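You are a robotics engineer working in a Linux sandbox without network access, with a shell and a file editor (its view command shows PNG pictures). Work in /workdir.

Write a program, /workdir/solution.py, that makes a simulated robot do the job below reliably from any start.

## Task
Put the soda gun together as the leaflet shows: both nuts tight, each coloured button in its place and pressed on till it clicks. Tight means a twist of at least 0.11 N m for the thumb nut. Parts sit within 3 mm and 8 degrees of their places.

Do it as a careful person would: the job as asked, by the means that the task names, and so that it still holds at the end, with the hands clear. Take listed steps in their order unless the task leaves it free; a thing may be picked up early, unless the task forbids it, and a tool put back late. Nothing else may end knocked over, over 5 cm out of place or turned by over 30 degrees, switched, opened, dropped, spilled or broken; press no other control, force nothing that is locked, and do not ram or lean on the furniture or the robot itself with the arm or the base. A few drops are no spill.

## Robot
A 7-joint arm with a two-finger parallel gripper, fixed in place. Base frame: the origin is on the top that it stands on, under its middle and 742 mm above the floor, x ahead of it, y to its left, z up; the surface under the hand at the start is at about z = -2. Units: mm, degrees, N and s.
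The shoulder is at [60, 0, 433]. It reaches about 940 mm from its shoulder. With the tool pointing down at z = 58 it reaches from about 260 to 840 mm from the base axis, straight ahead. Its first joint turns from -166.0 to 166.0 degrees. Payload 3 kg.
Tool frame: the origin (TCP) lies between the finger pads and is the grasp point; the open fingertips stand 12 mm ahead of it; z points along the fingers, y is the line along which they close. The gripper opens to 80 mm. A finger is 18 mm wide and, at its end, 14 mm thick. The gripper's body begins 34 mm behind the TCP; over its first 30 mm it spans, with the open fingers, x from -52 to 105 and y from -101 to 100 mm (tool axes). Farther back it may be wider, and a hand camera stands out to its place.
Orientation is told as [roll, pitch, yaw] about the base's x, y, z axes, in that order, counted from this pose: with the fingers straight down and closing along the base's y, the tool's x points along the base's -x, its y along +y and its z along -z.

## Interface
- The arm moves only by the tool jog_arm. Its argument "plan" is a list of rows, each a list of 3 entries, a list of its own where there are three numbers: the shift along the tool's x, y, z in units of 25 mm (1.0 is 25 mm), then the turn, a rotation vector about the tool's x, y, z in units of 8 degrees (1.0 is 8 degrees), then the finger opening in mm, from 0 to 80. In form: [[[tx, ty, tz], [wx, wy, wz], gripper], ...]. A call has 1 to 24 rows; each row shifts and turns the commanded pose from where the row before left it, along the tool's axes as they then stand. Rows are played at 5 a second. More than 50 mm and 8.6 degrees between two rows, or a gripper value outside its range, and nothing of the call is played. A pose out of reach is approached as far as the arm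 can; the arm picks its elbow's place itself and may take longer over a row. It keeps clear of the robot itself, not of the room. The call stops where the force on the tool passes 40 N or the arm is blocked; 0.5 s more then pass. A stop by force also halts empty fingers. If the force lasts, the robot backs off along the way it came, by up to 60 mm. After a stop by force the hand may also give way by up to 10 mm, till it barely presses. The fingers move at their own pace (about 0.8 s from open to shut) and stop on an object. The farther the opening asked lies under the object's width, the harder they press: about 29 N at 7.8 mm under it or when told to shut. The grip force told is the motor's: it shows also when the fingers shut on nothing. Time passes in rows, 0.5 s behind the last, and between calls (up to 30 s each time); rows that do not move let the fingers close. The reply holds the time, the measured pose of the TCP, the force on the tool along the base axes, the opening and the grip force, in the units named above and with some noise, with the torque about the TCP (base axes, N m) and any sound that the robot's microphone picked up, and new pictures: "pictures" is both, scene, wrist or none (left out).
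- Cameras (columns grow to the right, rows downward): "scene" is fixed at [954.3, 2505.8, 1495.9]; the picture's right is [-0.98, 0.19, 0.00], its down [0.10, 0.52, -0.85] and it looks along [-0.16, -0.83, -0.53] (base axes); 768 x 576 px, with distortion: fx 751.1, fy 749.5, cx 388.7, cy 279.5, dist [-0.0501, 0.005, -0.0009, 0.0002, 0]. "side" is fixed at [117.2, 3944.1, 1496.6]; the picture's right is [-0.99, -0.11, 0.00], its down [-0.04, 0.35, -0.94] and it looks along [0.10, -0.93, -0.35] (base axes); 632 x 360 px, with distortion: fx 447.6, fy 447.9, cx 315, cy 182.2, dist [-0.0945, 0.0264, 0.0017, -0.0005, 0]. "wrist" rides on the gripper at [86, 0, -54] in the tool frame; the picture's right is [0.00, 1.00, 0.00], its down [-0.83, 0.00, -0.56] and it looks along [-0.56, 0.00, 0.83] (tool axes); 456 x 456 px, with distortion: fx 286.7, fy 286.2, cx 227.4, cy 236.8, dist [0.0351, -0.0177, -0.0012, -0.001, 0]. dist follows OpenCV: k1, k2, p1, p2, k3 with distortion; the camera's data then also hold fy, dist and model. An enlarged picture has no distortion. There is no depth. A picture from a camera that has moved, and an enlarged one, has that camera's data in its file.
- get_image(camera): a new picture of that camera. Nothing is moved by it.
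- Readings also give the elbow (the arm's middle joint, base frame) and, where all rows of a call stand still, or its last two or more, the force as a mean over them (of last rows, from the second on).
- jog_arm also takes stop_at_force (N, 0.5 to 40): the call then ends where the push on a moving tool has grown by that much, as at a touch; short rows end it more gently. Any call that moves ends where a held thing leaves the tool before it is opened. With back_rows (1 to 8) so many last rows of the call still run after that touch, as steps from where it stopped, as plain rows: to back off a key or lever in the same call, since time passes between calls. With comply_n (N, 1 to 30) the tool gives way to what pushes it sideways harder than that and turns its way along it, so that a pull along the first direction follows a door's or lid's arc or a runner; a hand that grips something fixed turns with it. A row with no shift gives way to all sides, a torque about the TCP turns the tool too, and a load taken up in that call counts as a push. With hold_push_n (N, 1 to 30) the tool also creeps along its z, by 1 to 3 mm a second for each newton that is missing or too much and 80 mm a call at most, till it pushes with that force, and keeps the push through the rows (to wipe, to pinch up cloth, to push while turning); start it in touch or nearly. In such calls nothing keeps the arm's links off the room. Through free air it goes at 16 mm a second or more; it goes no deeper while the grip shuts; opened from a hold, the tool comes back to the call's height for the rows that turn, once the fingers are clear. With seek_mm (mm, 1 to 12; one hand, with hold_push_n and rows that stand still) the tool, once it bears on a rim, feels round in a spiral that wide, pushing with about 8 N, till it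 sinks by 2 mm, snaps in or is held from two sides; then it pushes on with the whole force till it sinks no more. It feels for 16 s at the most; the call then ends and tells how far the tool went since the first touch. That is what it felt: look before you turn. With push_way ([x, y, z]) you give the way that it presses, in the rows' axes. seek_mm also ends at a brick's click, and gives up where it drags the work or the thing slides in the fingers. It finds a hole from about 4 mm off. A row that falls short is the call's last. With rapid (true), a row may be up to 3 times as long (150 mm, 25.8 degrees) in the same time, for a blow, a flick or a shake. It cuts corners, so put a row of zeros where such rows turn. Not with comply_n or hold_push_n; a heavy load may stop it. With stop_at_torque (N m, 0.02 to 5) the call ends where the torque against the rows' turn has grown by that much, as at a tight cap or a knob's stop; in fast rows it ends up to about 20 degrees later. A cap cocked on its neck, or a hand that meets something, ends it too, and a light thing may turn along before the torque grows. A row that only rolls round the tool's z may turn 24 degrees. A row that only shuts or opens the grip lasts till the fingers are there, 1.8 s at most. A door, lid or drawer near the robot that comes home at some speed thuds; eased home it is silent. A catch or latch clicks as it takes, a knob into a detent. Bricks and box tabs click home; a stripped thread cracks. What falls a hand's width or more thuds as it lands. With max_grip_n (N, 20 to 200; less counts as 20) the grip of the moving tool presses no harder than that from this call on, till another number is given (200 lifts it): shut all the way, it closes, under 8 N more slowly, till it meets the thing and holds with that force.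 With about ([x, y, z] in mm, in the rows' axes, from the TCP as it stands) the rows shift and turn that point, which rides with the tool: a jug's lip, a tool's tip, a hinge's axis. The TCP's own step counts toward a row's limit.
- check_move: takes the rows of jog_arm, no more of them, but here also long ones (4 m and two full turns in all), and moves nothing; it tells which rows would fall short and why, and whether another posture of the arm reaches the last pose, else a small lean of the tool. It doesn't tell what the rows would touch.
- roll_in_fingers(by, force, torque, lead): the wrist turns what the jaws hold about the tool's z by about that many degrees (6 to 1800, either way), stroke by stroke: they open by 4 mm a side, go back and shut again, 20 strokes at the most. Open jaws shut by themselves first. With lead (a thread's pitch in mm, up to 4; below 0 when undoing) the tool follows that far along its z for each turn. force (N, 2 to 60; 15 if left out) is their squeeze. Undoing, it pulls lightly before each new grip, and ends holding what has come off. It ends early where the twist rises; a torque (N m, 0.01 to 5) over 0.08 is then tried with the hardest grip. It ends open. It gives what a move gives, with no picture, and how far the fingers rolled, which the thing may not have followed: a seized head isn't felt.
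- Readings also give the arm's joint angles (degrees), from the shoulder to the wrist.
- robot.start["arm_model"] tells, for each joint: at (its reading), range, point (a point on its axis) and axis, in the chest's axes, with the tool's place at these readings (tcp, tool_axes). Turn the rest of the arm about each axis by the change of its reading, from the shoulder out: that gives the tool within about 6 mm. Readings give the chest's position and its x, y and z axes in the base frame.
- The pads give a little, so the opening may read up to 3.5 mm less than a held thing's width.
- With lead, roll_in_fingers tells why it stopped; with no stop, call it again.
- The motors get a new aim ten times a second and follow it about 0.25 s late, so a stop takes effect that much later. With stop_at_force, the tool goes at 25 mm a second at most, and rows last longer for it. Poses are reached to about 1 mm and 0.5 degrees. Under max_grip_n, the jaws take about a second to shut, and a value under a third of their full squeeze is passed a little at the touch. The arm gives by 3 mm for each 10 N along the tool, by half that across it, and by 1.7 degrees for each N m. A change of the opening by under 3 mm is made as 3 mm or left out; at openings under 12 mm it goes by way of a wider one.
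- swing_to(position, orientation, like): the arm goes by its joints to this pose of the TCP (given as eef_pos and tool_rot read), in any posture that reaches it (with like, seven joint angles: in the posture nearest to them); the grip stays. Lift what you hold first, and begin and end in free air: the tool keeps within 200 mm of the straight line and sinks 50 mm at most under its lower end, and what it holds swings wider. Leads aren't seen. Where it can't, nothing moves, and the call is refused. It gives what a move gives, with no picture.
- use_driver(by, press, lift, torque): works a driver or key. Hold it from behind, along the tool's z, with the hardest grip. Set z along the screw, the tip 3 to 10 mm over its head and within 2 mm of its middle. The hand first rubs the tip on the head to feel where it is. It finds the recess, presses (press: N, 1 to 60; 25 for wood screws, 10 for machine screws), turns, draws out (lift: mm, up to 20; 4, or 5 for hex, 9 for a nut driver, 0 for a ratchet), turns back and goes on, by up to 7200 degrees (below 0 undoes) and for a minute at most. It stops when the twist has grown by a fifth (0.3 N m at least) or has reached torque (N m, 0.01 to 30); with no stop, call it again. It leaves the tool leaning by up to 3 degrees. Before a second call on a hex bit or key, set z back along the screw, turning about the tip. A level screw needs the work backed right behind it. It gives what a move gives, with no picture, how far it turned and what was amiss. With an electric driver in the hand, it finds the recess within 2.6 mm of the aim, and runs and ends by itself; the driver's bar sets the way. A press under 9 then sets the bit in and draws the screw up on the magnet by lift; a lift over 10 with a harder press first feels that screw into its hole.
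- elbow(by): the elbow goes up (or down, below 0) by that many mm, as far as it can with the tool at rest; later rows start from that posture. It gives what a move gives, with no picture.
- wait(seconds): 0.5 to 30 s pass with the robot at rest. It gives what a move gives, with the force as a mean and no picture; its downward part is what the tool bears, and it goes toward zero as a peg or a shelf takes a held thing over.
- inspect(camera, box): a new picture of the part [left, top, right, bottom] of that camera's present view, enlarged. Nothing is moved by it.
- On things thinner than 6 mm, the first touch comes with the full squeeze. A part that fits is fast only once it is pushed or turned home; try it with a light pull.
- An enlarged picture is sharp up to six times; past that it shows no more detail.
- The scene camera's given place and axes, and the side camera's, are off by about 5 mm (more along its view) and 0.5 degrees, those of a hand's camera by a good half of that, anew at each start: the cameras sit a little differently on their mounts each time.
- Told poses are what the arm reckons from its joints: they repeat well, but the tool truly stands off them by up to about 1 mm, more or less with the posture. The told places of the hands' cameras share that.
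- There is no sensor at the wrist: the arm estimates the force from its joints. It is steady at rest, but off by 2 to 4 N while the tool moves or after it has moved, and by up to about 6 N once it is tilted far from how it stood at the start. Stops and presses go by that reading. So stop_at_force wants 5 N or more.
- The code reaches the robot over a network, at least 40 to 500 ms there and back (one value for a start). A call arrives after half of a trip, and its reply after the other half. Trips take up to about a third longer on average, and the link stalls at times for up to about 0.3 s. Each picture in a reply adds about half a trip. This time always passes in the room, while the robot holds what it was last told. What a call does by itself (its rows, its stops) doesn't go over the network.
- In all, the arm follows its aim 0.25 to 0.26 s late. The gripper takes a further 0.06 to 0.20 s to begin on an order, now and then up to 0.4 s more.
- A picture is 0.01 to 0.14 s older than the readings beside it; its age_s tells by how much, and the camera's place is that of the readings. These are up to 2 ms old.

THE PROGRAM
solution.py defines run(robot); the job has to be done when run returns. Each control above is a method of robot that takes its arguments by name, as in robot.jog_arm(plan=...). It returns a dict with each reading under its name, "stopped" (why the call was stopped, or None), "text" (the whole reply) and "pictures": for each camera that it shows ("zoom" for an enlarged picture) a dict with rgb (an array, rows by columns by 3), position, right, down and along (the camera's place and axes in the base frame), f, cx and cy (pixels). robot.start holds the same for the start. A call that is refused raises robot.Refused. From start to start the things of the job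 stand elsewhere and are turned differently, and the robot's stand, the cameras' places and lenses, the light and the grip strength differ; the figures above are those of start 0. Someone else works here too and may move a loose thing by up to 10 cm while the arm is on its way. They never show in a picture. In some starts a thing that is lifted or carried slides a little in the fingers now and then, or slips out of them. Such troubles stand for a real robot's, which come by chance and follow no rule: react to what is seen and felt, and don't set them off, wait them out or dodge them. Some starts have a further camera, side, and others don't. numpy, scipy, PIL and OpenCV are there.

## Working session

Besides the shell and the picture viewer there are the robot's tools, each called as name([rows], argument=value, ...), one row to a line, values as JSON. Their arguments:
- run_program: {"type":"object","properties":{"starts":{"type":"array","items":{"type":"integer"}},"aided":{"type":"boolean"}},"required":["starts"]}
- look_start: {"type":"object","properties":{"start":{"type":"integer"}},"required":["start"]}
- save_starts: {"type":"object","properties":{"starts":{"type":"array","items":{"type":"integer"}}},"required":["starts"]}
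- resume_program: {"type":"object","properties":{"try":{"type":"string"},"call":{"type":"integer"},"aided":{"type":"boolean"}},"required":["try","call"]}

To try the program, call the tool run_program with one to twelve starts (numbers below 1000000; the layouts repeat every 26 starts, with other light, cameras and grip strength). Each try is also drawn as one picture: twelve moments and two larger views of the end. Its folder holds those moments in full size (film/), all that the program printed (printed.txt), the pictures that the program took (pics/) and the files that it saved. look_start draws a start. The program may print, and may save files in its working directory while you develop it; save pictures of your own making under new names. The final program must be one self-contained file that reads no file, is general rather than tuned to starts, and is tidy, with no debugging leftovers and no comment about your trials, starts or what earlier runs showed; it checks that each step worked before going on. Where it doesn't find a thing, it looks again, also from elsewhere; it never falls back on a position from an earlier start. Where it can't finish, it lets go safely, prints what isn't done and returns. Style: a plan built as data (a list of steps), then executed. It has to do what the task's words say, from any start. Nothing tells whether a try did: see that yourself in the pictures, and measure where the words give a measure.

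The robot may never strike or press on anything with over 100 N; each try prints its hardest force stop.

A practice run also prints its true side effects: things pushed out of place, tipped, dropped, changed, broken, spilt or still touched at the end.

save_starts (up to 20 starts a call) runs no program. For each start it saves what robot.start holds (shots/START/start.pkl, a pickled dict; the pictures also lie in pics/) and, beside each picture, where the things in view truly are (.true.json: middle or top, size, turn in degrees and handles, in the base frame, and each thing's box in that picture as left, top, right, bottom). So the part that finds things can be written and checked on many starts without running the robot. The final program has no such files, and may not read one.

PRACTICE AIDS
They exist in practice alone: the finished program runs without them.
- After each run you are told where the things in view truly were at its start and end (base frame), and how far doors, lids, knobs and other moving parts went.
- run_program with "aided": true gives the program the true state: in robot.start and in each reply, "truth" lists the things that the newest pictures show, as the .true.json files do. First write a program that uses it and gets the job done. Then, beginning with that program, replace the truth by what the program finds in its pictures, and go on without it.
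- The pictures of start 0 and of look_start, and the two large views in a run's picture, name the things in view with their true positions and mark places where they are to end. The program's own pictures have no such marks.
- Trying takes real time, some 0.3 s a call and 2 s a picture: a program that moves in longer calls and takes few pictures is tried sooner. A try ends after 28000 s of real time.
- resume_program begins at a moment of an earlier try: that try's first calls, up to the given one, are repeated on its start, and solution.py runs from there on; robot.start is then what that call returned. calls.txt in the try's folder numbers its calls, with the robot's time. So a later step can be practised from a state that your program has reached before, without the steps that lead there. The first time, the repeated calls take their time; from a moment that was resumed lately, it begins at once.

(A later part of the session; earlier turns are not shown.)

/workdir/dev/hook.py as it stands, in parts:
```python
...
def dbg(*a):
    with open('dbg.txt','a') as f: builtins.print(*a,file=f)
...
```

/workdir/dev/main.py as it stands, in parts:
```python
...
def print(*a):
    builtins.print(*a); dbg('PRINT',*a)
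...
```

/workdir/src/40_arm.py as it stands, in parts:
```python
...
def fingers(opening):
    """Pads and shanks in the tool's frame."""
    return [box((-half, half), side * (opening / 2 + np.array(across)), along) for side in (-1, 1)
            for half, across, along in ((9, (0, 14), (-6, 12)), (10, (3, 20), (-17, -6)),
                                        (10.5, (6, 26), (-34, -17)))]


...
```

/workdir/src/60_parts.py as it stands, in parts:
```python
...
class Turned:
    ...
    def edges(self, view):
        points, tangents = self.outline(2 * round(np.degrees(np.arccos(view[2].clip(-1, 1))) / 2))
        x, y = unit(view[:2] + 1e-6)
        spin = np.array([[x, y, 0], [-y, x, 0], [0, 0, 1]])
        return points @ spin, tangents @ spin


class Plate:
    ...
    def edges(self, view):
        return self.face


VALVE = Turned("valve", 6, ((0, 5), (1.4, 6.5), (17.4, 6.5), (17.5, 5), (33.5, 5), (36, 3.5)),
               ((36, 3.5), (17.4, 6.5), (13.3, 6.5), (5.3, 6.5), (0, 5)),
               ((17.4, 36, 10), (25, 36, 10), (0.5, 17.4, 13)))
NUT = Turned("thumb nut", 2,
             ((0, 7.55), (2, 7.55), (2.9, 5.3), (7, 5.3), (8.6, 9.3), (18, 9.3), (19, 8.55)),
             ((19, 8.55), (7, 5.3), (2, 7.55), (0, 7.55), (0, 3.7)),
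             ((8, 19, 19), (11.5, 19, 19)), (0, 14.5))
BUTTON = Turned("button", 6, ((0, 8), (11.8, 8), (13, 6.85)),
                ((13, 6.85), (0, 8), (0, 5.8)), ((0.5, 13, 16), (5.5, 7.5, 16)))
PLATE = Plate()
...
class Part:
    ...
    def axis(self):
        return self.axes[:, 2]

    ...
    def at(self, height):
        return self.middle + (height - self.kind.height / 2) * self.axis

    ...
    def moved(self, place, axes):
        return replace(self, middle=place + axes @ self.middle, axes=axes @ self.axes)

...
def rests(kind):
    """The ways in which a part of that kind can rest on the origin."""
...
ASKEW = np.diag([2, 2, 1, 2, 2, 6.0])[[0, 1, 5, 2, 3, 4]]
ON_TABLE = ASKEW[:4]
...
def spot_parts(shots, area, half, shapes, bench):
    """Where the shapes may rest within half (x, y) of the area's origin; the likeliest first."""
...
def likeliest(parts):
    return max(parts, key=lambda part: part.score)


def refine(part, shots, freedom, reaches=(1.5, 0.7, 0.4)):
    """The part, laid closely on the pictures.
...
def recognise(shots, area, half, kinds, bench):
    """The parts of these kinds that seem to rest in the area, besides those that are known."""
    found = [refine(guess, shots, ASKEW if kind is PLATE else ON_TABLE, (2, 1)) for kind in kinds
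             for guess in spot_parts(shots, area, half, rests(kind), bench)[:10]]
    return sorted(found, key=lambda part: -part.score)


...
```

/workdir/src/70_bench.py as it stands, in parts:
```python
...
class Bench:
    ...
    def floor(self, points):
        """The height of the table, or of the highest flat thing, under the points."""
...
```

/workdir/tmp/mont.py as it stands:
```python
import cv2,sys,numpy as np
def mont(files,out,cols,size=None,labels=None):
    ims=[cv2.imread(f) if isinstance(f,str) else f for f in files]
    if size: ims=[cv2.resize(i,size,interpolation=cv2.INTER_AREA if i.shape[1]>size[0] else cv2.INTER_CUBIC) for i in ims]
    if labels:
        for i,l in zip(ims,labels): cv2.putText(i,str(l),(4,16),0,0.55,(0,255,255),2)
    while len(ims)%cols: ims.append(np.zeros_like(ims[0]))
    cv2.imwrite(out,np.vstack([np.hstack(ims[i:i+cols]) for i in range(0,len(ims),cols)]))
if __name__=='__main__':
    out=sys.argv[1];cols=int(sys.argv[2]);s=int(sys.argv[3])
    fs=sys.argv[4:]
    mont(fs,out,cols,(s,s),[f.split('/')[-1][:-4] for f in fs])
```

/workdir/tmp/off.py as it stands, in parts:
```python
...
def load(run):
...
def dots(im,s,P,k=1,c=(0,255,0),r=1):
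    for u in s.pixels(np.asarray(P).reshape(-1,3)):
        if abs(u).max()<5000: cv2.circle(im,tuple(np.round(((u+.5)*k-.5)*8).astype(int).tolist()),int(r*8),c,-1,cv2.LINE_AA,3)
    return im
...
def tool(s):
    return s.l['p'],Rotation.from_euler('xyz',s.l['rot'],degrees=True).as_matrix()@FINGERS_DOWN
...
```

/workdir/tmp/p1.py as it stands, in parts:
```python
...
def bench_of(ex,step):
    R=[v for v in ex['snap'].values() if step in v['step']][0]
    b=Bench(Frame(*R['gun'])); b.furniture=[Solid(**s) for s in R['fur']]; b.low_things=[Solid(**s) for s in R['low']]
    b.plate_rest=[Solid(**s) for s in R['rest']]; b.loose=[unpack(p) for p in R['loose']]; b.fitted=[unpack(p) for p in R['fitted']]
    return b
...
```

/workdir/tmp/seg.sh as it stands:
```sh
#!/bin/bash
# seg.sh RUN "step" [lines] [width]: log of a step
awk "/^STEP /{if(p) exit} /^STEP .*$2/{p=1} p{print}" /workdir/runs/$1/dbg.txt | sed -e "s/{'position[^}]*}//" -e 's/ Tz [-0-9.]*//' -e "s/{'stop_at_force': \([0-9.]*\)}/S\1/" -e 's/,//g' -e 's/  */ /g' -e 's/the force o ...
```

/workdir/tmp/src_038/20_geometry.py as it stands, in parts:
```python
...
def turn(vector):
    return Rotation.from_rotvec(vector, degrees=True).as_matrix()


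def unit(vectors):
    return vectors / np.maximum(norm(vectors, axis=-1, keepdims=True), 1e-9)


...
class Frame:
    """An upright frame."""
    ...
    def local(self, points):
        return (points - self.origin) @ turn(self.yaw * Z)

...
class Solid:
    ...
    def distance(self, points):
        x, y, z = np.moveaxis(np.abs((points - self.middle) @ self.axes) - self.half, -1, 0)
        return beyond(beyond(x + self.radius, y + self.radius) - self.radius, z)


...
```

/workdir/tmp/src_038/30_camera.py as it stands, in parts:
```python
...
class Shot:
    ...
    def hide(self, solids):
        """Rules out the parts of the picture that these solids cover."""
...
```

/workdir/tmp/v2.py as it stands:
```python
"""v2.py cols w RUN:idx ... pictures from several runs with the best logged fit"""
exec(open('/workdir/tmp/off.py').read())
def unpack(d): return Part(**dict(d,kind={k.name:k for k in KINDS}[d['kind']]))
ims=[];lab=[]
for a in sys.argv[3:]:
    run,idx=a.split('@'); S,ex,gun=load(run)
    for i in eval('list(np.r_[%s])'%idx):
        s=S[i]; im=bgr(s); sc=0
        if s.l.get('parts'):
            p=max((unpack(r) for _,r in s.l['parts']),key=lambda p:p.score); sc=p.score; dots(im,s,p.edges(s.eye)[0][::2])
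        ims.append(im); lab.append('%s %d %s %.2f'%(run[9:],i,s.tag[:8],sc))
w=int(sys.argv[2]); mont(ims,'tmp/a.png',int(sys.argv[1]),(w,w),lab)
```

View /workdir/tmp/a.png

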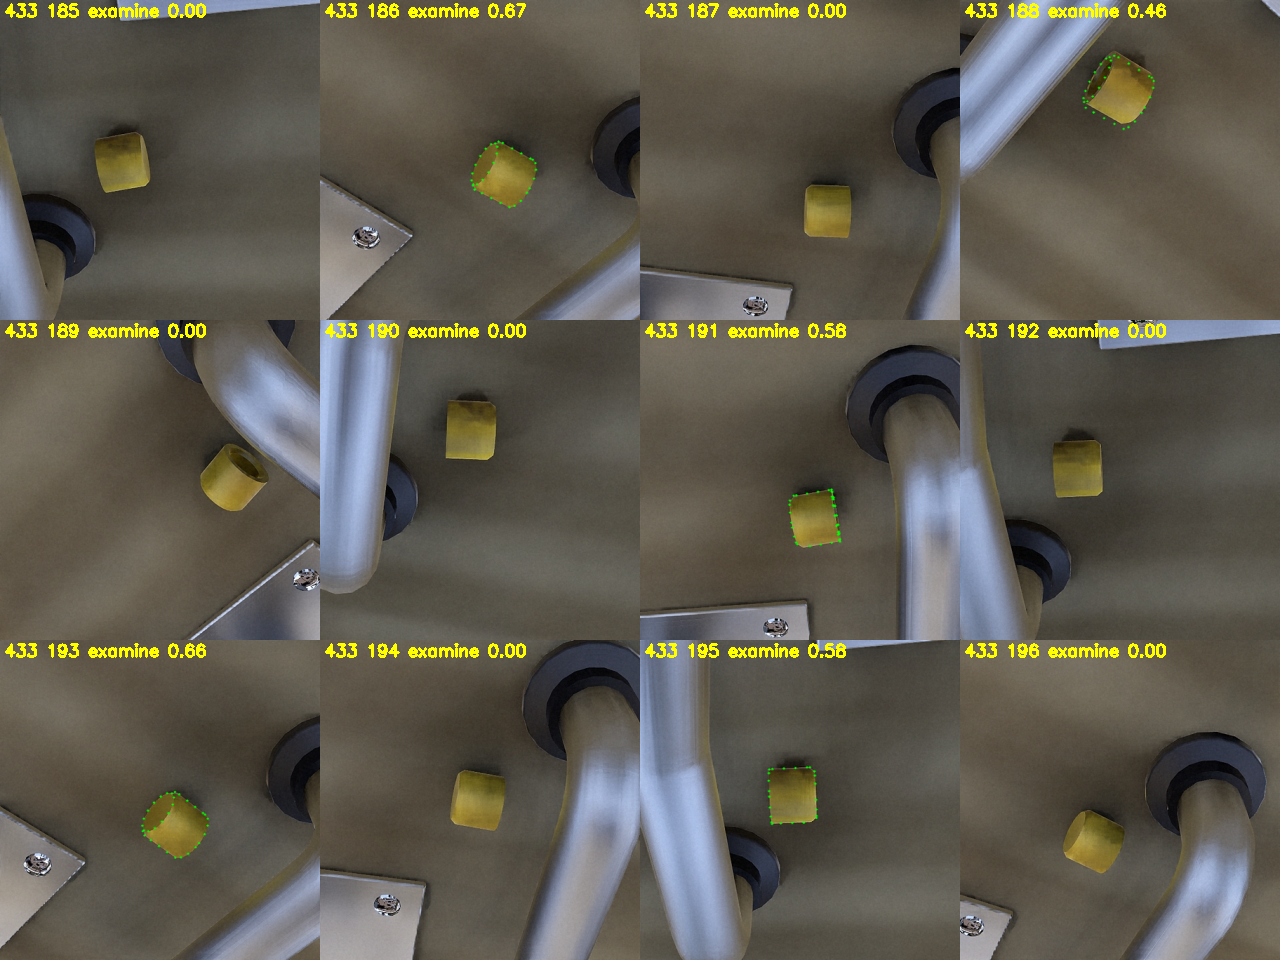

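```bash
cd /workdir && cat tmp/p1.py tmp/off.py | head -80; tmp/seg.sh 041_start437 "put on thumb nut 1" 400 170 | grep -E "examine|PRINT|look_again|INJECT" | grep -v " pic "; tmp/seg.sh 041_start437 "put on thumb nut 2" 600 250 | grep -E "examine|PRINT|sweep" | grep -v " pic " | head -30; grep "< examine thumb" runs/041_start437/dbg.txt
```

```text
exec(open('/workdir/tmp/off.py').read())
def unpack(d): return Part(**dict(d,kind={k.name:k for k in KINDS}[d['kind']]))
def bench_of(ex,step):
    R=[v for v in ex['snap'].values() if step in v['step']][0]
    b=Bench(Frame(*R['gun'])); b.furniture=[Solid(**s) for s in R['fur']]; b.low_things=[Solid(**s) for s in R['low']]
    b.plate_rest=[Solid(**s) for s in R['rest']]; b.loose=[unpack(p) for p in R['loose']]; b.fitted=[unpack(p) for p in R['fitted']]
    return b
if __name__=='__main__':
  for n in sys.argv[1:]:
    S,ex,gun=load('040_start'+n); b=bench_of(ex,'button plate'); b.loose=[p for p in b.loose if p.kind is not PLATE]
    txt=open('runs/040_start%s/dbg.txt'%n).read(); txt=txt[txt.index('STEP put on the button plate'):]; txt=txt[:txt.index('NOTHING')]
    import re
    ids=[int(x) for x in re.findall(r'pic (\d+) examine',txt)][-2:]
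    shots=[S[i] for i in ids]
    for s in shots: s.hide([f.moved(*tool(s)) for f in fingers(82)])
    t=time.time(); r=recognise(shots,Frame(gun.origin,0),(45,45),[PLATE],b)
    print(n,ids,'%.1fs'%(time.time()-t),[(gun.local(p.middle).round(1),round(float(p.score),2),p.axis.round(2)) for p in r[:2]])
import sys,glob,pickle,time
sys.path.insert(0,'/workdir/tmp')
from mont import mont
for f in sorted(glob.glob('/workdir/src/*.py')): exec(compile(open(f).read(),f,'exec'))
np.set_printoptions(precision=2, suppress=True, linewidth=200, legacy='1.25')
class Lazy(Shot):
    def __init__(s,l,mount): s.tag=l['tag']; s._l=l; s._m=mount
    def __getattr__(s,k):
        if 'l' in s.__dict__: raise AttributeError(k)
        l=s.l=dict(s._l)
        if l['rgb'].ndim<3: l['rgb']=cv2.imdecode(l['rgb'],1)
        Shot.__init__(s,l,s._m); return getattr(s,k)
def load(run):
    if '/' not in run: run='/workdir/runs/'+run
    L=pickle.load(open(run+'/log.pkl','rb')); ex=pickle.load(open(run+'/extra.pkl','rb'))
    S=[Lazy(l,ex.get('mount',np.zeros(6))) for l in L]
    truth={}
    for l in L:
        for t in l['truth'] or []: truth[(t['name'],)+tuple(t['centre'])]=t
    ex['truth']=list(truth.values())
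    return S,ex,Frame(*ex['gun']) if 'gun' in ex else None
def ortho(s,o,ax,ay,xr,yr,k):
    A,B=np.meshgrid(np.arange(xr[0],xr[1],1/k),np.arange(yr[1],yr[0],-1/k))
    P=o+A[...,None]*ax+B[...,None]*ay
    return (sample(s.rgb,s.pixels(P))*s.shows(P,0)[...,None])[...,::-1].astype(np.uint8).copy()
def bgr(s,k=1): return cv2.resize(s.l['rgb'][...,::-1].copy(),None,fx=k,fy=k,interpolation=cv2.INTER_CUBIC)
def dots(im,s,P,k=1,c=(0,255,0),r=1):
    for u in s.pixels(np.asarray(P).reshape(-1,3)):
        if abs(u).max()<5000: cv2.circle(im,tuple(np.round(((u+.5)*k-.5)*8).astype(int).tolist()),int(r*8),c,-1,cv2.LINE_AA,3)
    return im
RUNS={int(r.split('start')[1]):r for r in glob.glob('/workdir/runs/009_*')+glob.glob('/workdir/runs/010_*')+['/workdir/runs/008_start11'] if not r.endswith('start1')}
def grid(im,xr,yr,k,step=20):
    for x in range(int(np.ceil(xr[0]/step))*step,xr[1],step):
        u=int((x-xr[0])*k); im[::4,u]=(0,255,255); cv2.putText(im,str(x),(u+1,10),0,0.33,(0,255,0),1)
    for y in range(int(np.ceil((yr[0]+1)/step))*step,yr[1],step):
        v=int((yr[1]-y)*k); im[v,::4]=(0,255,255); cv2.putText(im,str(y),(1,v-1),0,0.33,(0,255,0),1)
    return im
def tool(s):
    return s.l['p'],Rotation.from_euler('xyz',s.l['rot'],degrees=True).as_matrix()@FINGERS_DOWN
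def masked(s,gun=None):
    s.hide([f.moved(*tool(s)) for f in fingers(s.l['width'])])
    if gun: s.hide(gun.solids(GUN_BODY)+STAND)
    return s
def small(ex): return [t for t in ex['truth'] if t['name'] in('valve','thumb nut') or t['name'].endswith(' button')]
> look_again thumb nut+1 [-104.6 200.2 -60.5] s0.62
< look_again thumb nut+1 [-104.7 200.1 -60.5] s0.60
PRINT put on thumb nut 1: stopped in row 6: the held thing left the tool; the commanded pose is now the measured one
> examine thumb nut+1 [-104.8 199.7 -60. ] s1.00
< examine NOTHING
> examine thumb nut+0 [-108.8 265.4 -61.7] s0.40
< examine thumb nut+0 [-109.2 265.1 -60.6] s0.46 [160. 161. 144.]
> look_again thumb nut+0 [-109.2 265.1 -60.6] s0.46
< look_again thumb nut+0 [-109.3 265.1 -60.6] s0.51
PRINT put on thumb nut 1: the held thing left the tool; the commanded pose is now the measured one
> examine thumb nut+1 [ 38.2 58.1 -57. ] s1.00
< examine NOTHING
> examine thumb nut-1 [ 10.7 88.8 -59.9] s0.35
< examine NOTHING
> examine thumb nut+0 [-34.9 69.9 -60.9] s0.29
< examine NOTHING
> examine thumb nut+0 [ 35.5 69.8 -61.3] s0.28
< examine NOTHING
> examine thumb nut-1 [ 11. 89.3 -60.1] s0.41
< examine NOTHING
> examine thumb nut+0 [ 41.6 23. -56.9] s0.36
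< examine NOTHING
> examine thumb nut+0 [-41.6 69.2 -58.9] s0.27
< examine NOTHING
> examine thumb nut+0 [-213.2 -113.3 -61.5] s0.26
< examine NOTHING
> examine thumb nut+0 [-13.9 69. -60.9] s0.26
< examine NOTHING
> examine thumb nut+0 [ 9.9 23.1 -59. ] s0.25
< examine NOTHING
> examine thumb nut+0 [-80.2 -35.2 -57.6] s0.43
< examine NOTHING
> examine thumb nut+0 [-21.4 -35.2 -57.3] s0.40
< examine NOTHING
> examine thumb nut+0 [ 4.7 -34.9 -57.2] s0.38
< examine NOTHING
> examine thumb nut+0 [ 23.1 -35. -57.4] s0.36
< examine NOTHING
> examine thumb nut+0 [ 3.7 23.1 -58.3] s0.30
< examine NOTHING
> examine thumb nut+0 [ 25.9 23.3 -57.4] s0.27
< examine NOTHING
> look_again thumb nut+1 [-184.8 141.1 -60. ] s0.61
< look_again thumb nut+1 [-184.5 141.2 -60. ] s0.63
INJECT drop at [626. 203.2 147. ] [-19.37 4.4 0. ]
PRINT put on thumb nut 1: injected drop
> examine thumb nut+1 [37. 4.6 16. ] s1.00
< examine thumb nut+1 [35.9 3.9 15.9] s0.39 [157. 145. 138.]
> examine thumb nut-1 [ 11.5 88.9 -61.1] s0.26
< examine NOTHING
> examine thumb nut-1 [ 10.9 89. -60.3] s0.40
< examine NOTHING
> examine thumb nut+0 [-36.3 68.8 -57.9] s0.28
> sweep 
< sweep thumb nut-1 [ 10.9 89.2 -59.7] s0.40 | thumb nut-1 [ 10.5 89.5 -58.5] s0.39 | thumb nut+0 [-214.2 -114.5 -62.1] s0.35 | thumb nut+0 [-36.9 68.9 -57.7] s0.28 | thumb nut+0 [-35.1 68.9 -59.7] s0.27 | thumb nut+0 [ 63. 11.6 -57.8] s0.27 | thumb 
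> examine thumb nut-1 [ 10.9 89.2 -59.7] s0.40
< examine NOTHING
> examine thumb nut+0 [-214.2 -114.5 -62.1] s0.35
< examine NOTHING
> examine thumb nut+0 [-36.9 68.9 -57.7] s0.28
< examine NOTHING
> examine thumb nut+0 [ 63. 11.6 -57.8] s0.27
< examine NOTHING
> examine thumb nut+0 [-14.5 -32.1 -57.4] s0.25
< examine NOTHING
> examine thumb nut+0 [-30. -32.3 -57.7] s0.25
< examine NOTHING
> sweep 
< sweep thumb nut+0 [-73.4 12.4 -58. ] s0.27 | thumb nut+0 [-83.8 -35.2 -61.3] s0.27 | thumb nut+0 [-85.5 -35.2 -60.2] s0.27 | thumb nut+0 [ 27.9 23.1 -57. ] s0.26 | thumb nut+0 [-24.1 23.2 -57.1] s0.26 | thumb nut+0 [ 25.3 23. -56.8] s0.26 | thumb n
> examine thumb nut+0 [-73.4 12.4 -58. ] s0.27
< examine NOTHING
> examine thumb nut+0 [-83.8 -35.2 -61.3] s0.27
< examine NOTHING
> examine thumb nut+0 [ 27.9 23.1 -57. ] s0.26
< examine NOTHING
> examine thumb nut+0 [-24.1 23.2 -57.1] s0.26
< examine NOTHING
> sweep 
< sweep thumb nut+0 [-59.9 -28.7 13.8] s0.22 | thumb nut+0 [ 42.5 -26. 15.5] s0.21
PRINT put on thumb nut 2: the thumb nut was not found
> sweep 
< sweep thumb nut-1 [ 10.9 88.9 -60.2] s0.38 | thumb nut-1 [ 10.2 89.8 -57.4] s0.35 | thumb nut+0 [-100.3 16.3 -57.3] s0.29 | thumb nut+0 [-29.5 -32.3 -57.8] s0.27 | thumb nut+0 [-196.2 -52. -60.7] s0.26 | thumb nut+0 [ 12.1 -32.4 -57.7] s0.26 | thum
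> examine thumb nut-1 [ 10.9 88.9 -60.2] s0.38
< examine thumb nut+1 [-104.6  200.2  -60.5] s0.62 [211. 193. 159.]
< examine thumb nut+1 [-184.8  141.1  -60. ] s0.61 [204. 185. 149.]
< examine thumb nut+0 [-109.2  265.1  -60.6] s0.46 [160. 161. 144.]
< examine thumb nut+1 [35.9  3.9 15.9] s0.39 [157. 145. 138.]
```

```bash
cd /workdir && grep -A12 "> examine thumb nut-1 \[ 1[01]" runs/041_start437/dbg.txt | grep -oE "pic [0-9]+ examine" | head -12 | tr '\n' ' '; ids=$(grep -A9 "> examine thumb nut-1 \[ 1[01]" runs/041_start437/dbg.txt | grep -oE "pic [0-9]+ examine" | head -8 | awk '{print $2}' | paste -sd,); python3 tmp/v2.py 4 320 "041_start437@$ids"
```

```text
pic 164 examine pic 165 examine pic 194 examine pic 195 examine pic 241 examine pic 242 examine pic 267 examine pic 268 examine pic 337 examine pic 338 examine pic 395 examine pic 396 examine 
```

View /workdir/tmp/a.png

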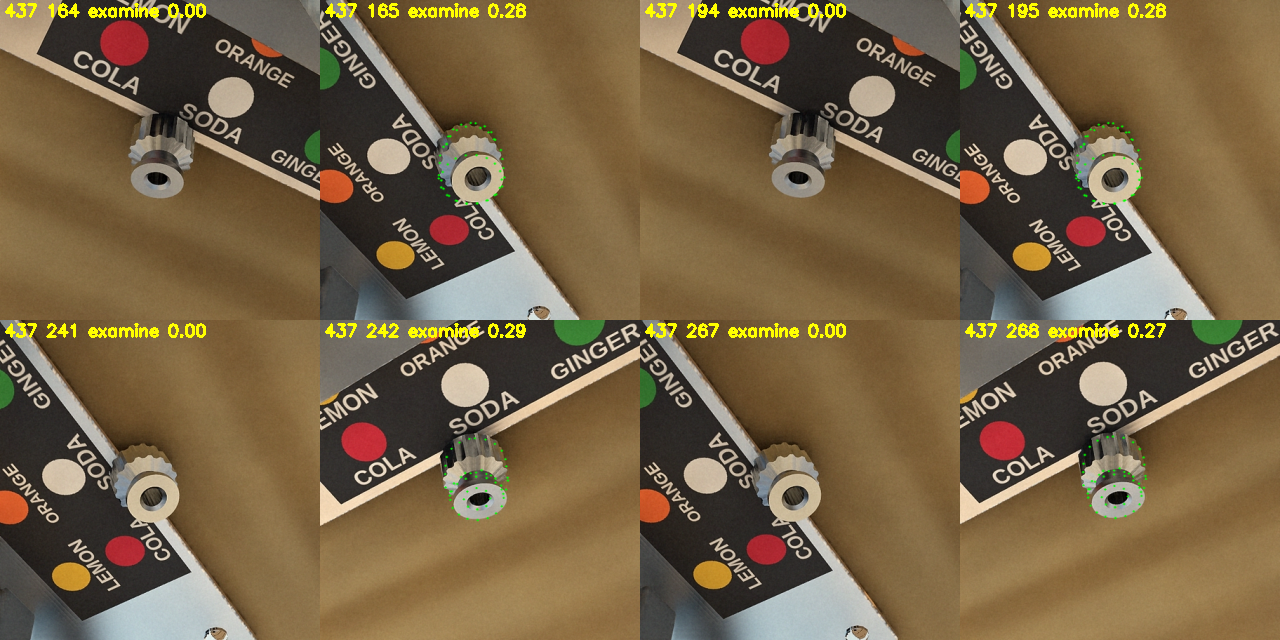

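```bash
cd /workdir && cat > tmp/k1.py <<'E'
import sys
__name__='x'
exec(open('/workdir/tmp/p1.py').read())
import re
def examines(run):
    txt=open('runs/%s/dbg.txt'%run).read(); step=''
    out=[]; cur=None
    for l in txt.splitlines():
        if l.startswith('STEP'): step=re.match(r'STEP (.*) call',l).group(1)
        if l.startswith('> examine'):
            m=re.match(r'> examine (.*?)([+-]\d) \[(.*?)\]',l); cur=dict(kind=m.group(1),at=np.array(m.group(3).split(),float),ids=[],step=step)
        elif cur and re.search(r'pic (\d+) examine',l): cur['ids'].append(int(re.search(r'pic (\d+)',l).group(1)))
        elif cur and l.startswith('< examine'): cur['res']=l[10:]; out.append(cur); cur=None
    return out
def prep(S,b,e):
    shots=[S[i] for i in e['ids']]; p=b.gun.at(e['at'])
    for s in shots:
        s.hide([f.moved(*tool(s)) for f in fingers(82)])
        ray=p+np.outer((0,10),unit(s.eye-p))
        s.hide([x for x in b.screens if e['kind']=='button plate' or np.diff(x.distance(ray))[0]<0])
    return shots,Frame(np.r_[p[:2],b.floor(p)],0)
if len(sys.argv)>1 and sys.argv[0].endswith('k1.py'):
  for run in sys.argv[1:]:
    S,ex,gun=load(run); seen=[]
    for e in examines(run):
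        if e['kind']=='button plate' or len(e['ids'])<2: continue
        if any(norm(e['at']-q)<6 for q in seen) and norm(e['at'][:2]-[11,89])>3: continue
        seen.append(e['at'])
        b=bench_of(ex,e['step']); b.loose=[p for p in b.loose if norm(gun.local(p.middle)-e['at'])>25]
        shots,area=prep(S,b,e); shots=shots[:2]
        G=[g for k in (VALVE,NUT,BUTTON) for g in spot_parts(shots,area,(20,20),rests(k),b)[:10]]
        if not G: continue
        o=[]
        for F in (ON_TABLE,ASKEW,np.diag([2,2,1,4,4,6.]),np.diag([2,2,1,7,7,6.])):
            p=likeliest([refine(g,shots,F,(2,1)) for g in G]); o.append('%s%+d %.2f(%.0f)'%(p.kind.name[:3],p.stance,p.score,np.degrees(np.arccos(abs(p.axis[2]).clip(0,1)))))
        print(run[9:],e['ids'][0],e['at'],e['res'][:12],*o,flush=True)
E
(timeout 560 python3 tmp/k1.py 041_start437 > tmp/o1.txt 2>&1 & timeout 560 python3 tmp/k1.py 041_start434 041_start325 > tmp/o2.txt 2>&1; wait); cat tmp/o1.txt | cut -c5- | head -80
```

```text
40 [ -23.5 -142.1  -64.2] button+1 [ - but+1 0.75(0) but+1 0.74(1) but+1 0.74(0) but+1 0.74(1)
42 [-104.4 -151.1  -64.2] button+1 [-1 but+1 0.72(0) but+1 0.72(0) but+1 0.72(0) but+1 0.72(0)
44 [-246.9  -40.2  -64.2] button+1 [-2 but+1 0.71(0) but+1 0.70(0) but+1 0.70(0) but+1 0.71(0)
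46 [-104.5  121.8  -64.5] button+1 [-1 but+1 0.70(0) but+1 0.69(0) but+1 0.69(0) but+1 0.69(0)
48 [-104.4  200.3  -61.4] thumb nut+1  thu+1 0.62(0) thu+1 0.62(0) thu+1 0.62(0) thu+1 0.62(0)
50 [-67.  -75.8 -64.8] button+1 [-6 but+1 0.63(0) but+1 0.63(0) but+1 0.63(0) but+1 0.63(0)
52 [-184.7  141.6  -61.7] thumb nut+1  thu+1 0.61(0) thu+1 0.61(0) thu+1 0.61(0) thu+1 0.61(1)
54 [-21.8 149.9 -52.4] valve+1 [-21 val+1 0.56(0) val+1 0.56(0) val+1 0.55(0) val+1 0.55(0)
56 [ 86.1 147.5 -52.5] valve+1 [ 85 val+1 0.55(0) val+1 0.56(0) val+1 0.56(0) val+1 0.56(0)
58 [-254.3  -90.8  -65. ] button+1 [-2 but+1 0.58(0) but+1 0.58(0) but+1 0.58(0) but+1 0.58(0)
60 [ 274.2 -125.1  -52.2] valve+1 [ 27 val+1 0.55(0) val+1 0.54(0) val+1 0.54(0) val+1 0.54(0)
62 [-19.3 116.3 -64.7] valve+0 [-19 val+0 0.56(90) val+0 0.57(90) val+0 0.56(90) val+0 0.56(90)
64 [133.2 -34.  -53.2] valve+1 [133 val+1 0.58(0) val+1 0.58(0) val+1 0.58(0) val+1 0.58(0)
66 [  31.6 -155.5  -52.2] valve+1 [  3 val+1 0.57(0) val+1 0.56(0) val+1 0.56(0) val+1 0.56(0)
78 [-14.4 -34.8 -57. ] NOTHING thu+0 0.18(76) thu+0 0.34(68) thu+0 0.31(67) thu+0 0.30(61)
82 [ -7.7 -83.9 -64.2] valve+0 [ -8 val+0 0.64(90) val+0 0.63(90) val+0 0.63(90) val+0 0.63(90)
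153 [-108.8  265.4  -61.7] thumb nut+0  thu+0 0.45(90) thu+0 0.46(90) thu+0 0.46(90) thu+0 0.45(90)
160 [ 38.2  58.1 -57. ] NOTHING but+0 0.48(90) but+0 0.62(88) but+0 0.62(88) but+0 0.62(88)
164 [ 10.7  88.8 -59.9] NOTHING thu+1 0.28(0) thu-1 0.33(6) thu-1 0.38(11) thu-1 0.41(11)
166 [-34.9  69.9 -60.9] NOTHING thu+0 0.28(76) but+0 0.41(88) but+0 0.41(88) but+0 0.41(88)
168 [ 35.5  69.8 -61.3] NOTHING but+0 0.29(90) but+0 0.39(87) but+0 0.39(87) but+0 0.39(87)
194 [ 11.   89.3 -60.1] NOTHING thu-1 0.29(0) thu-1 0.46(12) thu-1 0.52(15) thu-1 0.51(15)
196 [ 41.6  23.  -56.9] NOTHING but+0 0.27(90) thu+0 0.28(68) thu+0 0.29(68) thu+0 0.29(68)
198 [-41.6  69.2 -58.9] NOTHING but+0 0.29(90) but+0 0.42(88) but+0 0.43(88) but+0 0.43(88)
200 [-213.2 -113.3  -61.5] NOTHING thu+0 0.22(76) thu+0 0.19(77) thu+0 0.20(78) thu+0 0.20(76)
202 [-13.9  69.  -60.9] NOTHING thu+0 0.20(76) thu+0 0.37(69) thu+0 0.39(69) thu+0 0.39(69)
204 [  9.9  23.1 -59. ] NOTHING val+0 0.14(90) val+0 0.16(89) val+0 0.16(89) val+0 0.15(89)
218 [-80.2 -35.2 -57.6] NOTHING but+0 0.33(90) but+0 0.40(83) but+0 0.41(83) but+0 0.42(83)
220 [-21.4 -35.2 -57.3] NOTHING thu+0 0.21(76) thu+0 0.33(68) thu+0 0.29(61) thu+0 0.30(61)
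222 [  4.7 -34.9 -57.2] NOTHING thu+0 0.21(76) thu+0 0.34(68) thu+0 0.35(67) thu+0 0.31(60)
224 [ 23.1 -35.  -57.4] NOTHING but+0 0.31(90) thu+0 0.36(68) thu+0 0.38(68) thu+0 0.37(68)
226 [  3.7  23.1 -58.3] NOTHING val+0 0.18(90) val+0 0.17(89) val+0 0.17(86) val+0 0.17(85)
228 [ 25.9  23.3 -57.4] NOTHING val+0 0.18(90) val+0 0.19(89) but+0 0.20(89) but+0 0.20(89)
236 [37.   4.6 16. ] thumb nut+1  thu+1 0.39(0) thu+1 0.40(1) thu+1 0.40(1) thu+1 0.40(1)
241 [ 11.5  88.9 -61.1] NOTHING thu-1 0.29(0) thu-1 0.48(14) thu-1 0.48(14) thu-1 0.50(14)
267 [ 10.9  89.  -60.3] NOTHING thu+1 0.27(0) thu-1 0.35(6) thu-1 0.50(15) thu-1 0.51(15)
275 [ 39.6 -32.1 -57.6] NOTHING but+0 0.24(90) thu+0 0.28(68) thu+0 0.28(69) but+0 0.27(88)
291 [-179.    -0.9  -60.8] NOTHING thu+0 0.20(76) thu+0 0.21(74) thu+0 0.25(79) thu+0 0.26(79)
295 [-12.3  23.1 -58. ] NOTHING but+0 0.19(90) but+0 0.22(88) but+0 0.16(85) but+0 0.17(83)
297 [-160.    -5.8  -57.5] NOTHING thu+0 0.18(90) but+0 0.33(85) but+0 0.33(85) but+0 0.33(85)
299 [-39.5  23.1 -58.2] NOTHING but+0 0.18(90) but+0 0.21(87) but+0 0.20(87) but+0 0.20(86)
301 [ 74.4  12.4 -56.8] NOTHING thu+0 0.33(90) but+0 0.34(90) but+0 0.37(88) thu+0 0.32(67)
337 [ 10.9  89.2 -59.7] NOTHING thu+1 0.28(0) thu-1 0.33(5) thu-1 0.42(11) thu-1 0.44(13)
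343 [ 63.   11.6 -57.8] NOTHING but+0 0.27(90) thu+0 0.28(73) but+0 0.29(83) but+0 0.30(83)
347 [-30.  -32.3 -57.7] NOTHING thu+0 0.21(76) thu+0 0.33(69) thu+0 0.34(68) thu+0 0.34(68)
361 [-73.4  12.4 -58. ] NOTHING but+0 0.42(90) but+0 0.42(90) but+0 0.42(90) but+0 0.43(90)
367 [-24.1  23.2 -57.1] NOTHING but+0 0.21(90) but+0 0.20(89) but+0 0.21(84) but+0 0.19(83)
395 [ 10.9  88.9 -60.2] NOTHING thu-1 0.29(0) thu-1 0.37(8) thu-1 0.48(14) thu-1 0.46(13)
397 [-100.3   16.3  -57.3] NOTHING but+0 0.34(90) but+0 0.34(90) but+0 0.34(90) but+0 0.34(90)
403 [ 12.1 -32.4 -57.7] NOTHING thu+0 0.23(76) thu+0 0.28(69) thu+0 0.22(77) thu+0 0.22(76)
419 [ 10.5  89.  -59.1] NOTHING thu-1 0.28(0) thu-1 0.36(6) thu-1 0.49(15) thu-1 0.50(15)
421 [-115.9   30.6  -58.8] NOTHING but+0 0.30(90) but+0 0.31(89) but+0 0.31(89) but+0 0.31(89)
423 [-94.1 -35.1 -60.1] NOTHING but+0 0.34(90) but+0 0.32(89) but+0 0.33(90) but+0 0.31(89)
429 [ 21.1 -18.   14.8] NOTHING but+0 0.33(90) but+0 0.34(84) but+0 0.35(84) but+0 0.34(84)
455 [ 10.3  89.7 -57.6] NOTHING thu+1 0.28(0) thu-1 0.46(13) thu-1 0.51(14) thu-1 0.51(15)
461 [ 31.4 -32.3 -57.8] NOTHING but+0 0.21(90) thu+0 0.30(68) thu+0 0.29(68) but+0 0.26(78)
465 [-205.6 -117.4  -61.5] NOTHING thu+0 0.30(76) thu+0 0.30(75) thu+0 0.30(74) thu+0 0.31(73)
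479 [ 10.5  88.9 -59.5] NOTHING thu-1 0.28(0) thu-1 0.36(7) thu-1 0.35(9) thu-1 0.42(11)
481 [-48.6 -35.  -58.3] NOTHING thu+0 0.27(76) thu+0 0.27(74) thu+0 0.28(62) thu+0 0.29(62)
511 [ 10.9  89.  -60.3] NOTHING thu+1 0.28(0) thu-1 0.30(6) thu-1 0.46(12) thu-1 0.46(13)
513 [ -1.9 -32.2 -57.5] NOTHING thu+0 0.24(76) thu+0 0.29(67) thu+0 0.26(72) thu+0 0.26(73)
535 [ 10.4  88.9 -59.8] NOTHING thu-1 0.29(0) thu-1 0.33(6) thu-1 0.33(7) thu-1 0.45(13)
539 [ 78.4 -34.9 -60. ] NOTHING thu+0 0.24(76) thu+0 0.25(75) thu+0 0.25(75) but+0 0.38(77)
543 [-80.4  12.6 -56.2] NOTHING thu+0 0.27(90) but+0 0.41(87) but+0 0.42(86) but+0 0.41(86)
571 [ 10.8  89.1 -59.9] NOTHING thu-1 0.30(0) thu-1 0.37(7) thu-1 0.48(15) thu-1 0.49(15)
605 [-21.7  90.9 -60.3] NOTHING thu+0 0.12(76) thu+0 0.28(69) thu+0 0.29(69) thu+0 0.29(68)
633 [ 10.7  89.2 -59.9] NOTHING thu+1 0.30(0) thu-1 0.42(12) thu-1 0.49(14) thu-1 0.49(15)
635 [ 17.7  23.  -59. ] NOTHING but+0 0.34(90) but+0 0.33(90) but+0 0.33(90) but+0 0.33(90)
657 [ 10.6  88.7 -59.3] NOTHING thu-1 0.27(0) thu-1 0.50(14) thu-1 0.50(15) thu-1 0.50(15)
659 [ 49.4 -35.2 -59.9] NOTHING thu+0 0.27(76) thu+0 0.27(76) thu+0 0.26(74) thu+0 0.25(73)
693 [ 10.8  89.1 -60.3] NOTHING thu-1 0.27(0) thu-1 0.39(11) thu-1 0.49(15) thu-1 0.50(15)
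723 [-61.8 -17.3 -57.4] NOTHING thu+0 0.07(90) thu+0 0.06(87) thu+0 0.05(86) thu+0 0.05(85)
751 [ 10.9  88.8 -60.1] NOTHING thu-1 0.29(0) thu-1 0.32(6) thu-1 0.41(12) thu-1 0.44(12)
753 [-30.8  22.8 -59. ] NOTHING but+0 0.20(90) but+0 0.20(90) but+0 0.19(87) but+0 0.19(87)
755 [ 35.   22.8 -57.8] NOTHING but+0 0.36(90) but+0 0.38(90) but+0 0.38(90) but+0 0.38(90)
773 [ 10.6  88.8 -58.8] NOTHING thu-1 0.28(0) thu-1 0.33(7) thu-1 0.38(10) thu-1 0.40(12)
```

```bash
cd /workdir && cat tmp/o2.txt | grep -v "button+1 \[\|valve+1 \[" | cut -c1-120; cat > tmp/k2.py <<'E'
import sys
exec(open('/workdir/tmp/k1.py').read())
ims=[];lab=[]
for a in sys.argv[1:]:
    run,ids=a.split('@'); S,ex,gun=load(run)
    for e in examines(run):
        if not e['ids'] or str(e['ids'][0]) not in ids.split(','): continue
        b=bench_of(ex,e['step']); b.loose=[p for p in b.loose if norm(gun.local(p.middle)-e['at'])>25 and p.kind is not PLATE]
        shots,area=prep(S,b,e); shots=shots[:2]
        R=recognise(shots,area,*(((45,45),[PLATE]) if e['kind']=='button plate' else ((20,20),(VALVE,NUT,BUTTON))),b)
        print(run,e['ids'],e['at'],[(p.kind.name,gun.local(p.middle).round(1),round(float(p.score),2),(p.axis@turn(gun.yaw*Z)).round(2)) for p in R[:2]])
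        for s in shots:
            im=bgr(s)
            if R: dots(im,s,R[0].edges(s.eye)[0])
            ims.append(im); lab.append('%s %d %.2f'%(run[9:],e['ids'][0],R[0].score if R else 0))
mont(ims,'tmp/a.png',4,(340,340),lab)
E
for r in 315 213; do tmp/seg.sh 041_start$r "button plate" 200 150 | grep -E "examine|PRINT|look_again" | head -22; done
```

```text
434 55 [-32.6 149.2 -60.1] thumb nut+1  thu+1 0.63(0) thu+1 0.63(0) thu+1 0.63(0) thu+1 0.63(0)
434 63 [-265.9  114.6  -59.2] thumb nut+1  thu+1 0.47(0) thu+1 0.50(1) thu+1 0.47(0) thu+1 0.47(1)
434 84 [ 7.3  9.4 10. ] NOTHING but+0 0.22(90) but+0 0.37(86) but+0 0.37(86) but+0 0.37(86)
434 88 [   3.5 -118.3  -63.4] valve+0 [    val+0 0.56(90) val+0 0.56(90) val+0 0.56(90) val+0 0.56(90)
434 94 [ 47.3  45.  -57. ] NOTHING but+0 0.26(90) but+0 0.41(84) but+0 0.41(84) but+0 0.41(84)
434 122 [171.5 234.5 -63. ] valve+0 [171 val+0 0.61(90) val+0 0.61(90) val+0 0.61(90) val+0 0.60(90)
434 133 [ 80. 200. -60.] valve+0 [ 80 val+0 0.57(90) val+0 0.57(90) val+0 0.58(90) val+0 0.57(90)
434 207 [-40.6  46.1 -57. ] thumb nut+1  thu+1 0.47(0) thu+1 0.49(1) thu+1 0.49(1) thu+1 0.49(1)
434 260 [ -74.6 -198.9  -62.3] button+0 [ - but+0 0.70(90) but+0 0.69(89) but+0 0.69(89) but+0 0.69(88)
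325 41 [-387.8  148.5  -61.1] thumb nut+1  thu+1 0.63(0) thu+1 0.62(0) thu+1 0.63(0) thu+1 0.63(0)
325 47 [ -6.5 -96.9 -60.8] thumb nut+1  thu+1 0.62(0) thu+1 0.61(0) thu+1 0.61(0) thu+1 0.60(0)
325 80 [ 92.7 -67.7 -60. ] NOTHING val+0 0.36(90) val+0 0.36(90) val+0 0.40(89) val+0 0.36(89)
325 84 [ 70.3 -78.3 -64.1] valve+0 [ 70 val+0 0.57(90) val+0 0.57(90) val+0 0.57(90) val+0 0.57(90)
325 97 [-280.  160.  -60.] valve+0 [-28 val+0 0.55(90) val+0 0.55(90) val+0 0.55(90) val+0 0.56(90)
325 136 [-23.2  71.  -57. ] thumb nut+1  thu+1 0.50(0) thu+1 0.49(1) thu+1 0.49(1) thu+1 0.49(1)
325 149 [57.2 -3.6 16. ] NOTHING but+0 0.28(90) but+0 0.38(87) but+0 0.38(87) but+0 0.38(86)
325 153 [  88.  -131.1  -60.9] thumb nut-1  thu-1 0.58(0) thu-1 0.59(1) thu-1 0.59(1) thu-1 0.59(1)
325 158 [  -2.2 -118.7  -60. ] thumb nut+0  thu+0 0.53(76) thu+0 0.52(76) thu+0 0.52(76) thu+0 0.52(76)
325 163 [   8.5 -121.   -60. ] thumb nut+0  thu+0 0.53(90) thu+0 0.53(90) thu+0 0.53(90) thu+0 0.52(90)
325 168 [ -15.7 -121.1  -60. ] thumb nut+0  thu+0 0.46(90) thu+0 0.48(89) thu+0 0.48(89) thu+0 0.48(89)
325 174 [   4.  -130.7  -60. ] NOTHING thu+1 0.26(0) thu+1 0.29(3) thu+1 0.29(5) thu+1 0.30(5)
325 178 [   2.2 -108.   -61.5] thumb nut+0  thu+0 0.47(90) thu+0 0.48(90) thu+0 0.48(90) thu+0 0.48(90)
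> look_again button plate+1 [ 151.6 -132.4 -53.3] s0.77
 #564 pic 99 look_again
< look_again button plate+1 [ 151.1 -132.2 -53.3] s0.79
PRINT put on the button plate: injected drop
> examine button plate+1 [-16.8 -0.5 10. ] s1.00
 #603 pic 103 examine
 #606 pic 104 examine
< examine NOTHING
> examine button plate+1 [235. 211.4 -55.6] s0.61
 #705 pic 131 examine
 #708 pic 132 examine
< examine NOTHING
> examine button plate+1 [212.9 210.7 -55.7] s0.61
 #712 pic 133 examine
 #715 pic 134 examine
< examine NOTHING
> examine button plate+1 [195. 210.4 -55.6] s0.61
 #719 pic 135 examine
 #722 pic 136 examine
< examine NOTHING
> examine button plate+1 [249. 210.7 -56.2] s0.50
 #725 pic 137 examine
> look_again button plate+1 [ 177.8 -143.2 -51.8] s0.82
 #438 pic 87 look_again
< look_again button plate+1 [ 177.8 -143.1 -51.8] s0.82
PRINT put on the button plate: injected drop
> examine button plate+1 [19.3 -7.1 10. ] s1.00
 #472 pic 91 examine
 #475 pic 92 examine
< examine NOTHING
> examine button plate+1 [ 48. -123.4 -56.3] s0.74
 #484 pic 95 examine
 #487 pic 96 examine
< examine button plate+1 [ 47.7 -123.5 -56.1] s0.80 [191. 205. 217.]
> look_again button plate+1 [ 47.7 -123.5 -56.1] s0.80
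 #491 pic 97 look_again
< look_again button plate+1 [ 47.9 -123.3 -56.1] s0.79
PRINT put on the button plate: the fingers missed the button plate
> examine button plate+1 [ 47.9 -123.3 -60. ] s1.00
 #510 pic 101 examine
 #513 pic 102 examine
< examine NOTHING
> examine button plate+1 [-350.1 114. -54.9] s0.25
 #606 pic 129 examine
```

```bash
cd /workdir && python3 tmp/k2.py 041_start315@103,131 041_start213@95,101 041_start437@160 041_start325@163; grep -A3 "true\|truly" runs/041_start213/printed.txt | head -5; tmp/seg.sh 041_start213 "button plate" 200 190 | grep -A12 "#494"
```

```text
041_start315 [103, 104] [-16.8  -0.5  10. ] [('button plate', array([ 7.5,  0.1, 16.7]), 0.17, array([ 0.04, -0.02,  1.  ])), ('button plate', array([-48.2,  -2.2,  17.3]), 0.17, array([-0.03, -0.  ,  1.  ]))]
041_start315 [131, 132] [235.  211.4 -55.6] []
041_start213 [95, 96] [  48.  -123.4  -56.3] [('button plate', array([  47.7, -123.5,  -56.1]), 0.8, array([-0.05, -0.42,  0.91])), ('button plate', array([  47.7, -123.5,  -56.1]), 0.8, array([-0.05, -0.42,  0.91]))]
041_start213 [101, 102] [  47.9 -123.3  -60. ] []
041_start437 [160, 161] [ 38.2  58.1 -57. ] [('button', array([ 39.3,  38.5, -58.6]), 0.48, array([-0.,  1.,  0.])), ('button', array([ 14.5,  38.5, -58.2]), 0.47, array([0., 1., 0.]))]
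041_start325 [163, 164] [   8.5 -121.   -60. ] [('thumb nut', array([   2.4, -108.6,  -60.8]), 0.53, array([ 0.9 , -0.43,  0.  ])), ('button', array([   4.5, -111.2,  -60.4]), 0.35, array([-0.95,  0.3 ,  0.  ]))]
 #494 687.8 jog3 g70 S12 [600.5 178.5 16.0] [-0.2 28.1 40.4] F [-1.1 -1.1 0.5] w 69.9 0.0 q [24 59 -4 90 -6 57 -14]
 #495 689.6 jog2 g0 [605.6 179.7 27.6] [-0.4 26.6 40.4] F [-0.1 -1.5 4.9] w 6.1 28.3 q [24 57 -4 91 -6 56 -14] stops so far: 1 the hardest at 43 N stopped in row 2: the force on the tool pas
 #496 691.7 jog2 g70 [606.6 179.9 27.8] [-0.7 26.6 40.3] F [0.3 -2.1 1.0] w 70.1 0.1 q [24 57 -4 91 -6 56 -14] stops so far: 1 the hardest at 43 N
PRINT put on the button plate: the fingers missed the button plate
> recover
 #497 692.7 jog2 g70 [606.6 179.9 27.8] [-0.7 26.6 40.3] F [0.3 -2.1 1.1] w 70.1 0.0 q [24 57 -4 91 -6 56 -14] stops so far: 1 the hardest at 43 N
 #498 694.3 jog5 g70 [601.2 178.6 70.8] [-0.1 28.6 40.6] F [-0.2 -1.3 -1.0] w 70.1 0.1 q [25 51 -4 93 -6 61 -14] stops so far: 1 the hardest at 43 N
> height_on 
 #500 pic 98 height_on
 #501 696.8 jog2 g80 [601.5 178.6 70.7] [-0.1 28.6 40.6] F [0.1 -2.2 -1.2] w 80.0 0.0 q [24 52 -4 93 -6 61 -14] stops so far: 1 the hardest at 43 N
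 #502 699.1 swing_to [454.2 205.7 162.9] [0.1 -0.1 44.8] F [0.0 -0.3 0.2] w 80.0 0.1 q [26 16 0 147 0 16 -16] stops so far: 1 the hardest at 43 N
 #504 pic 99 height_on
 #505 703.1 swing_to [452.5 218.0 162.6] [0.0 -0.2 -29.9] F [0.5 -1.2 0.3] w 80.0 0.0 q [30 16 -1 146 0 17 58] stops so far: 1 the hardest at 43 N
```

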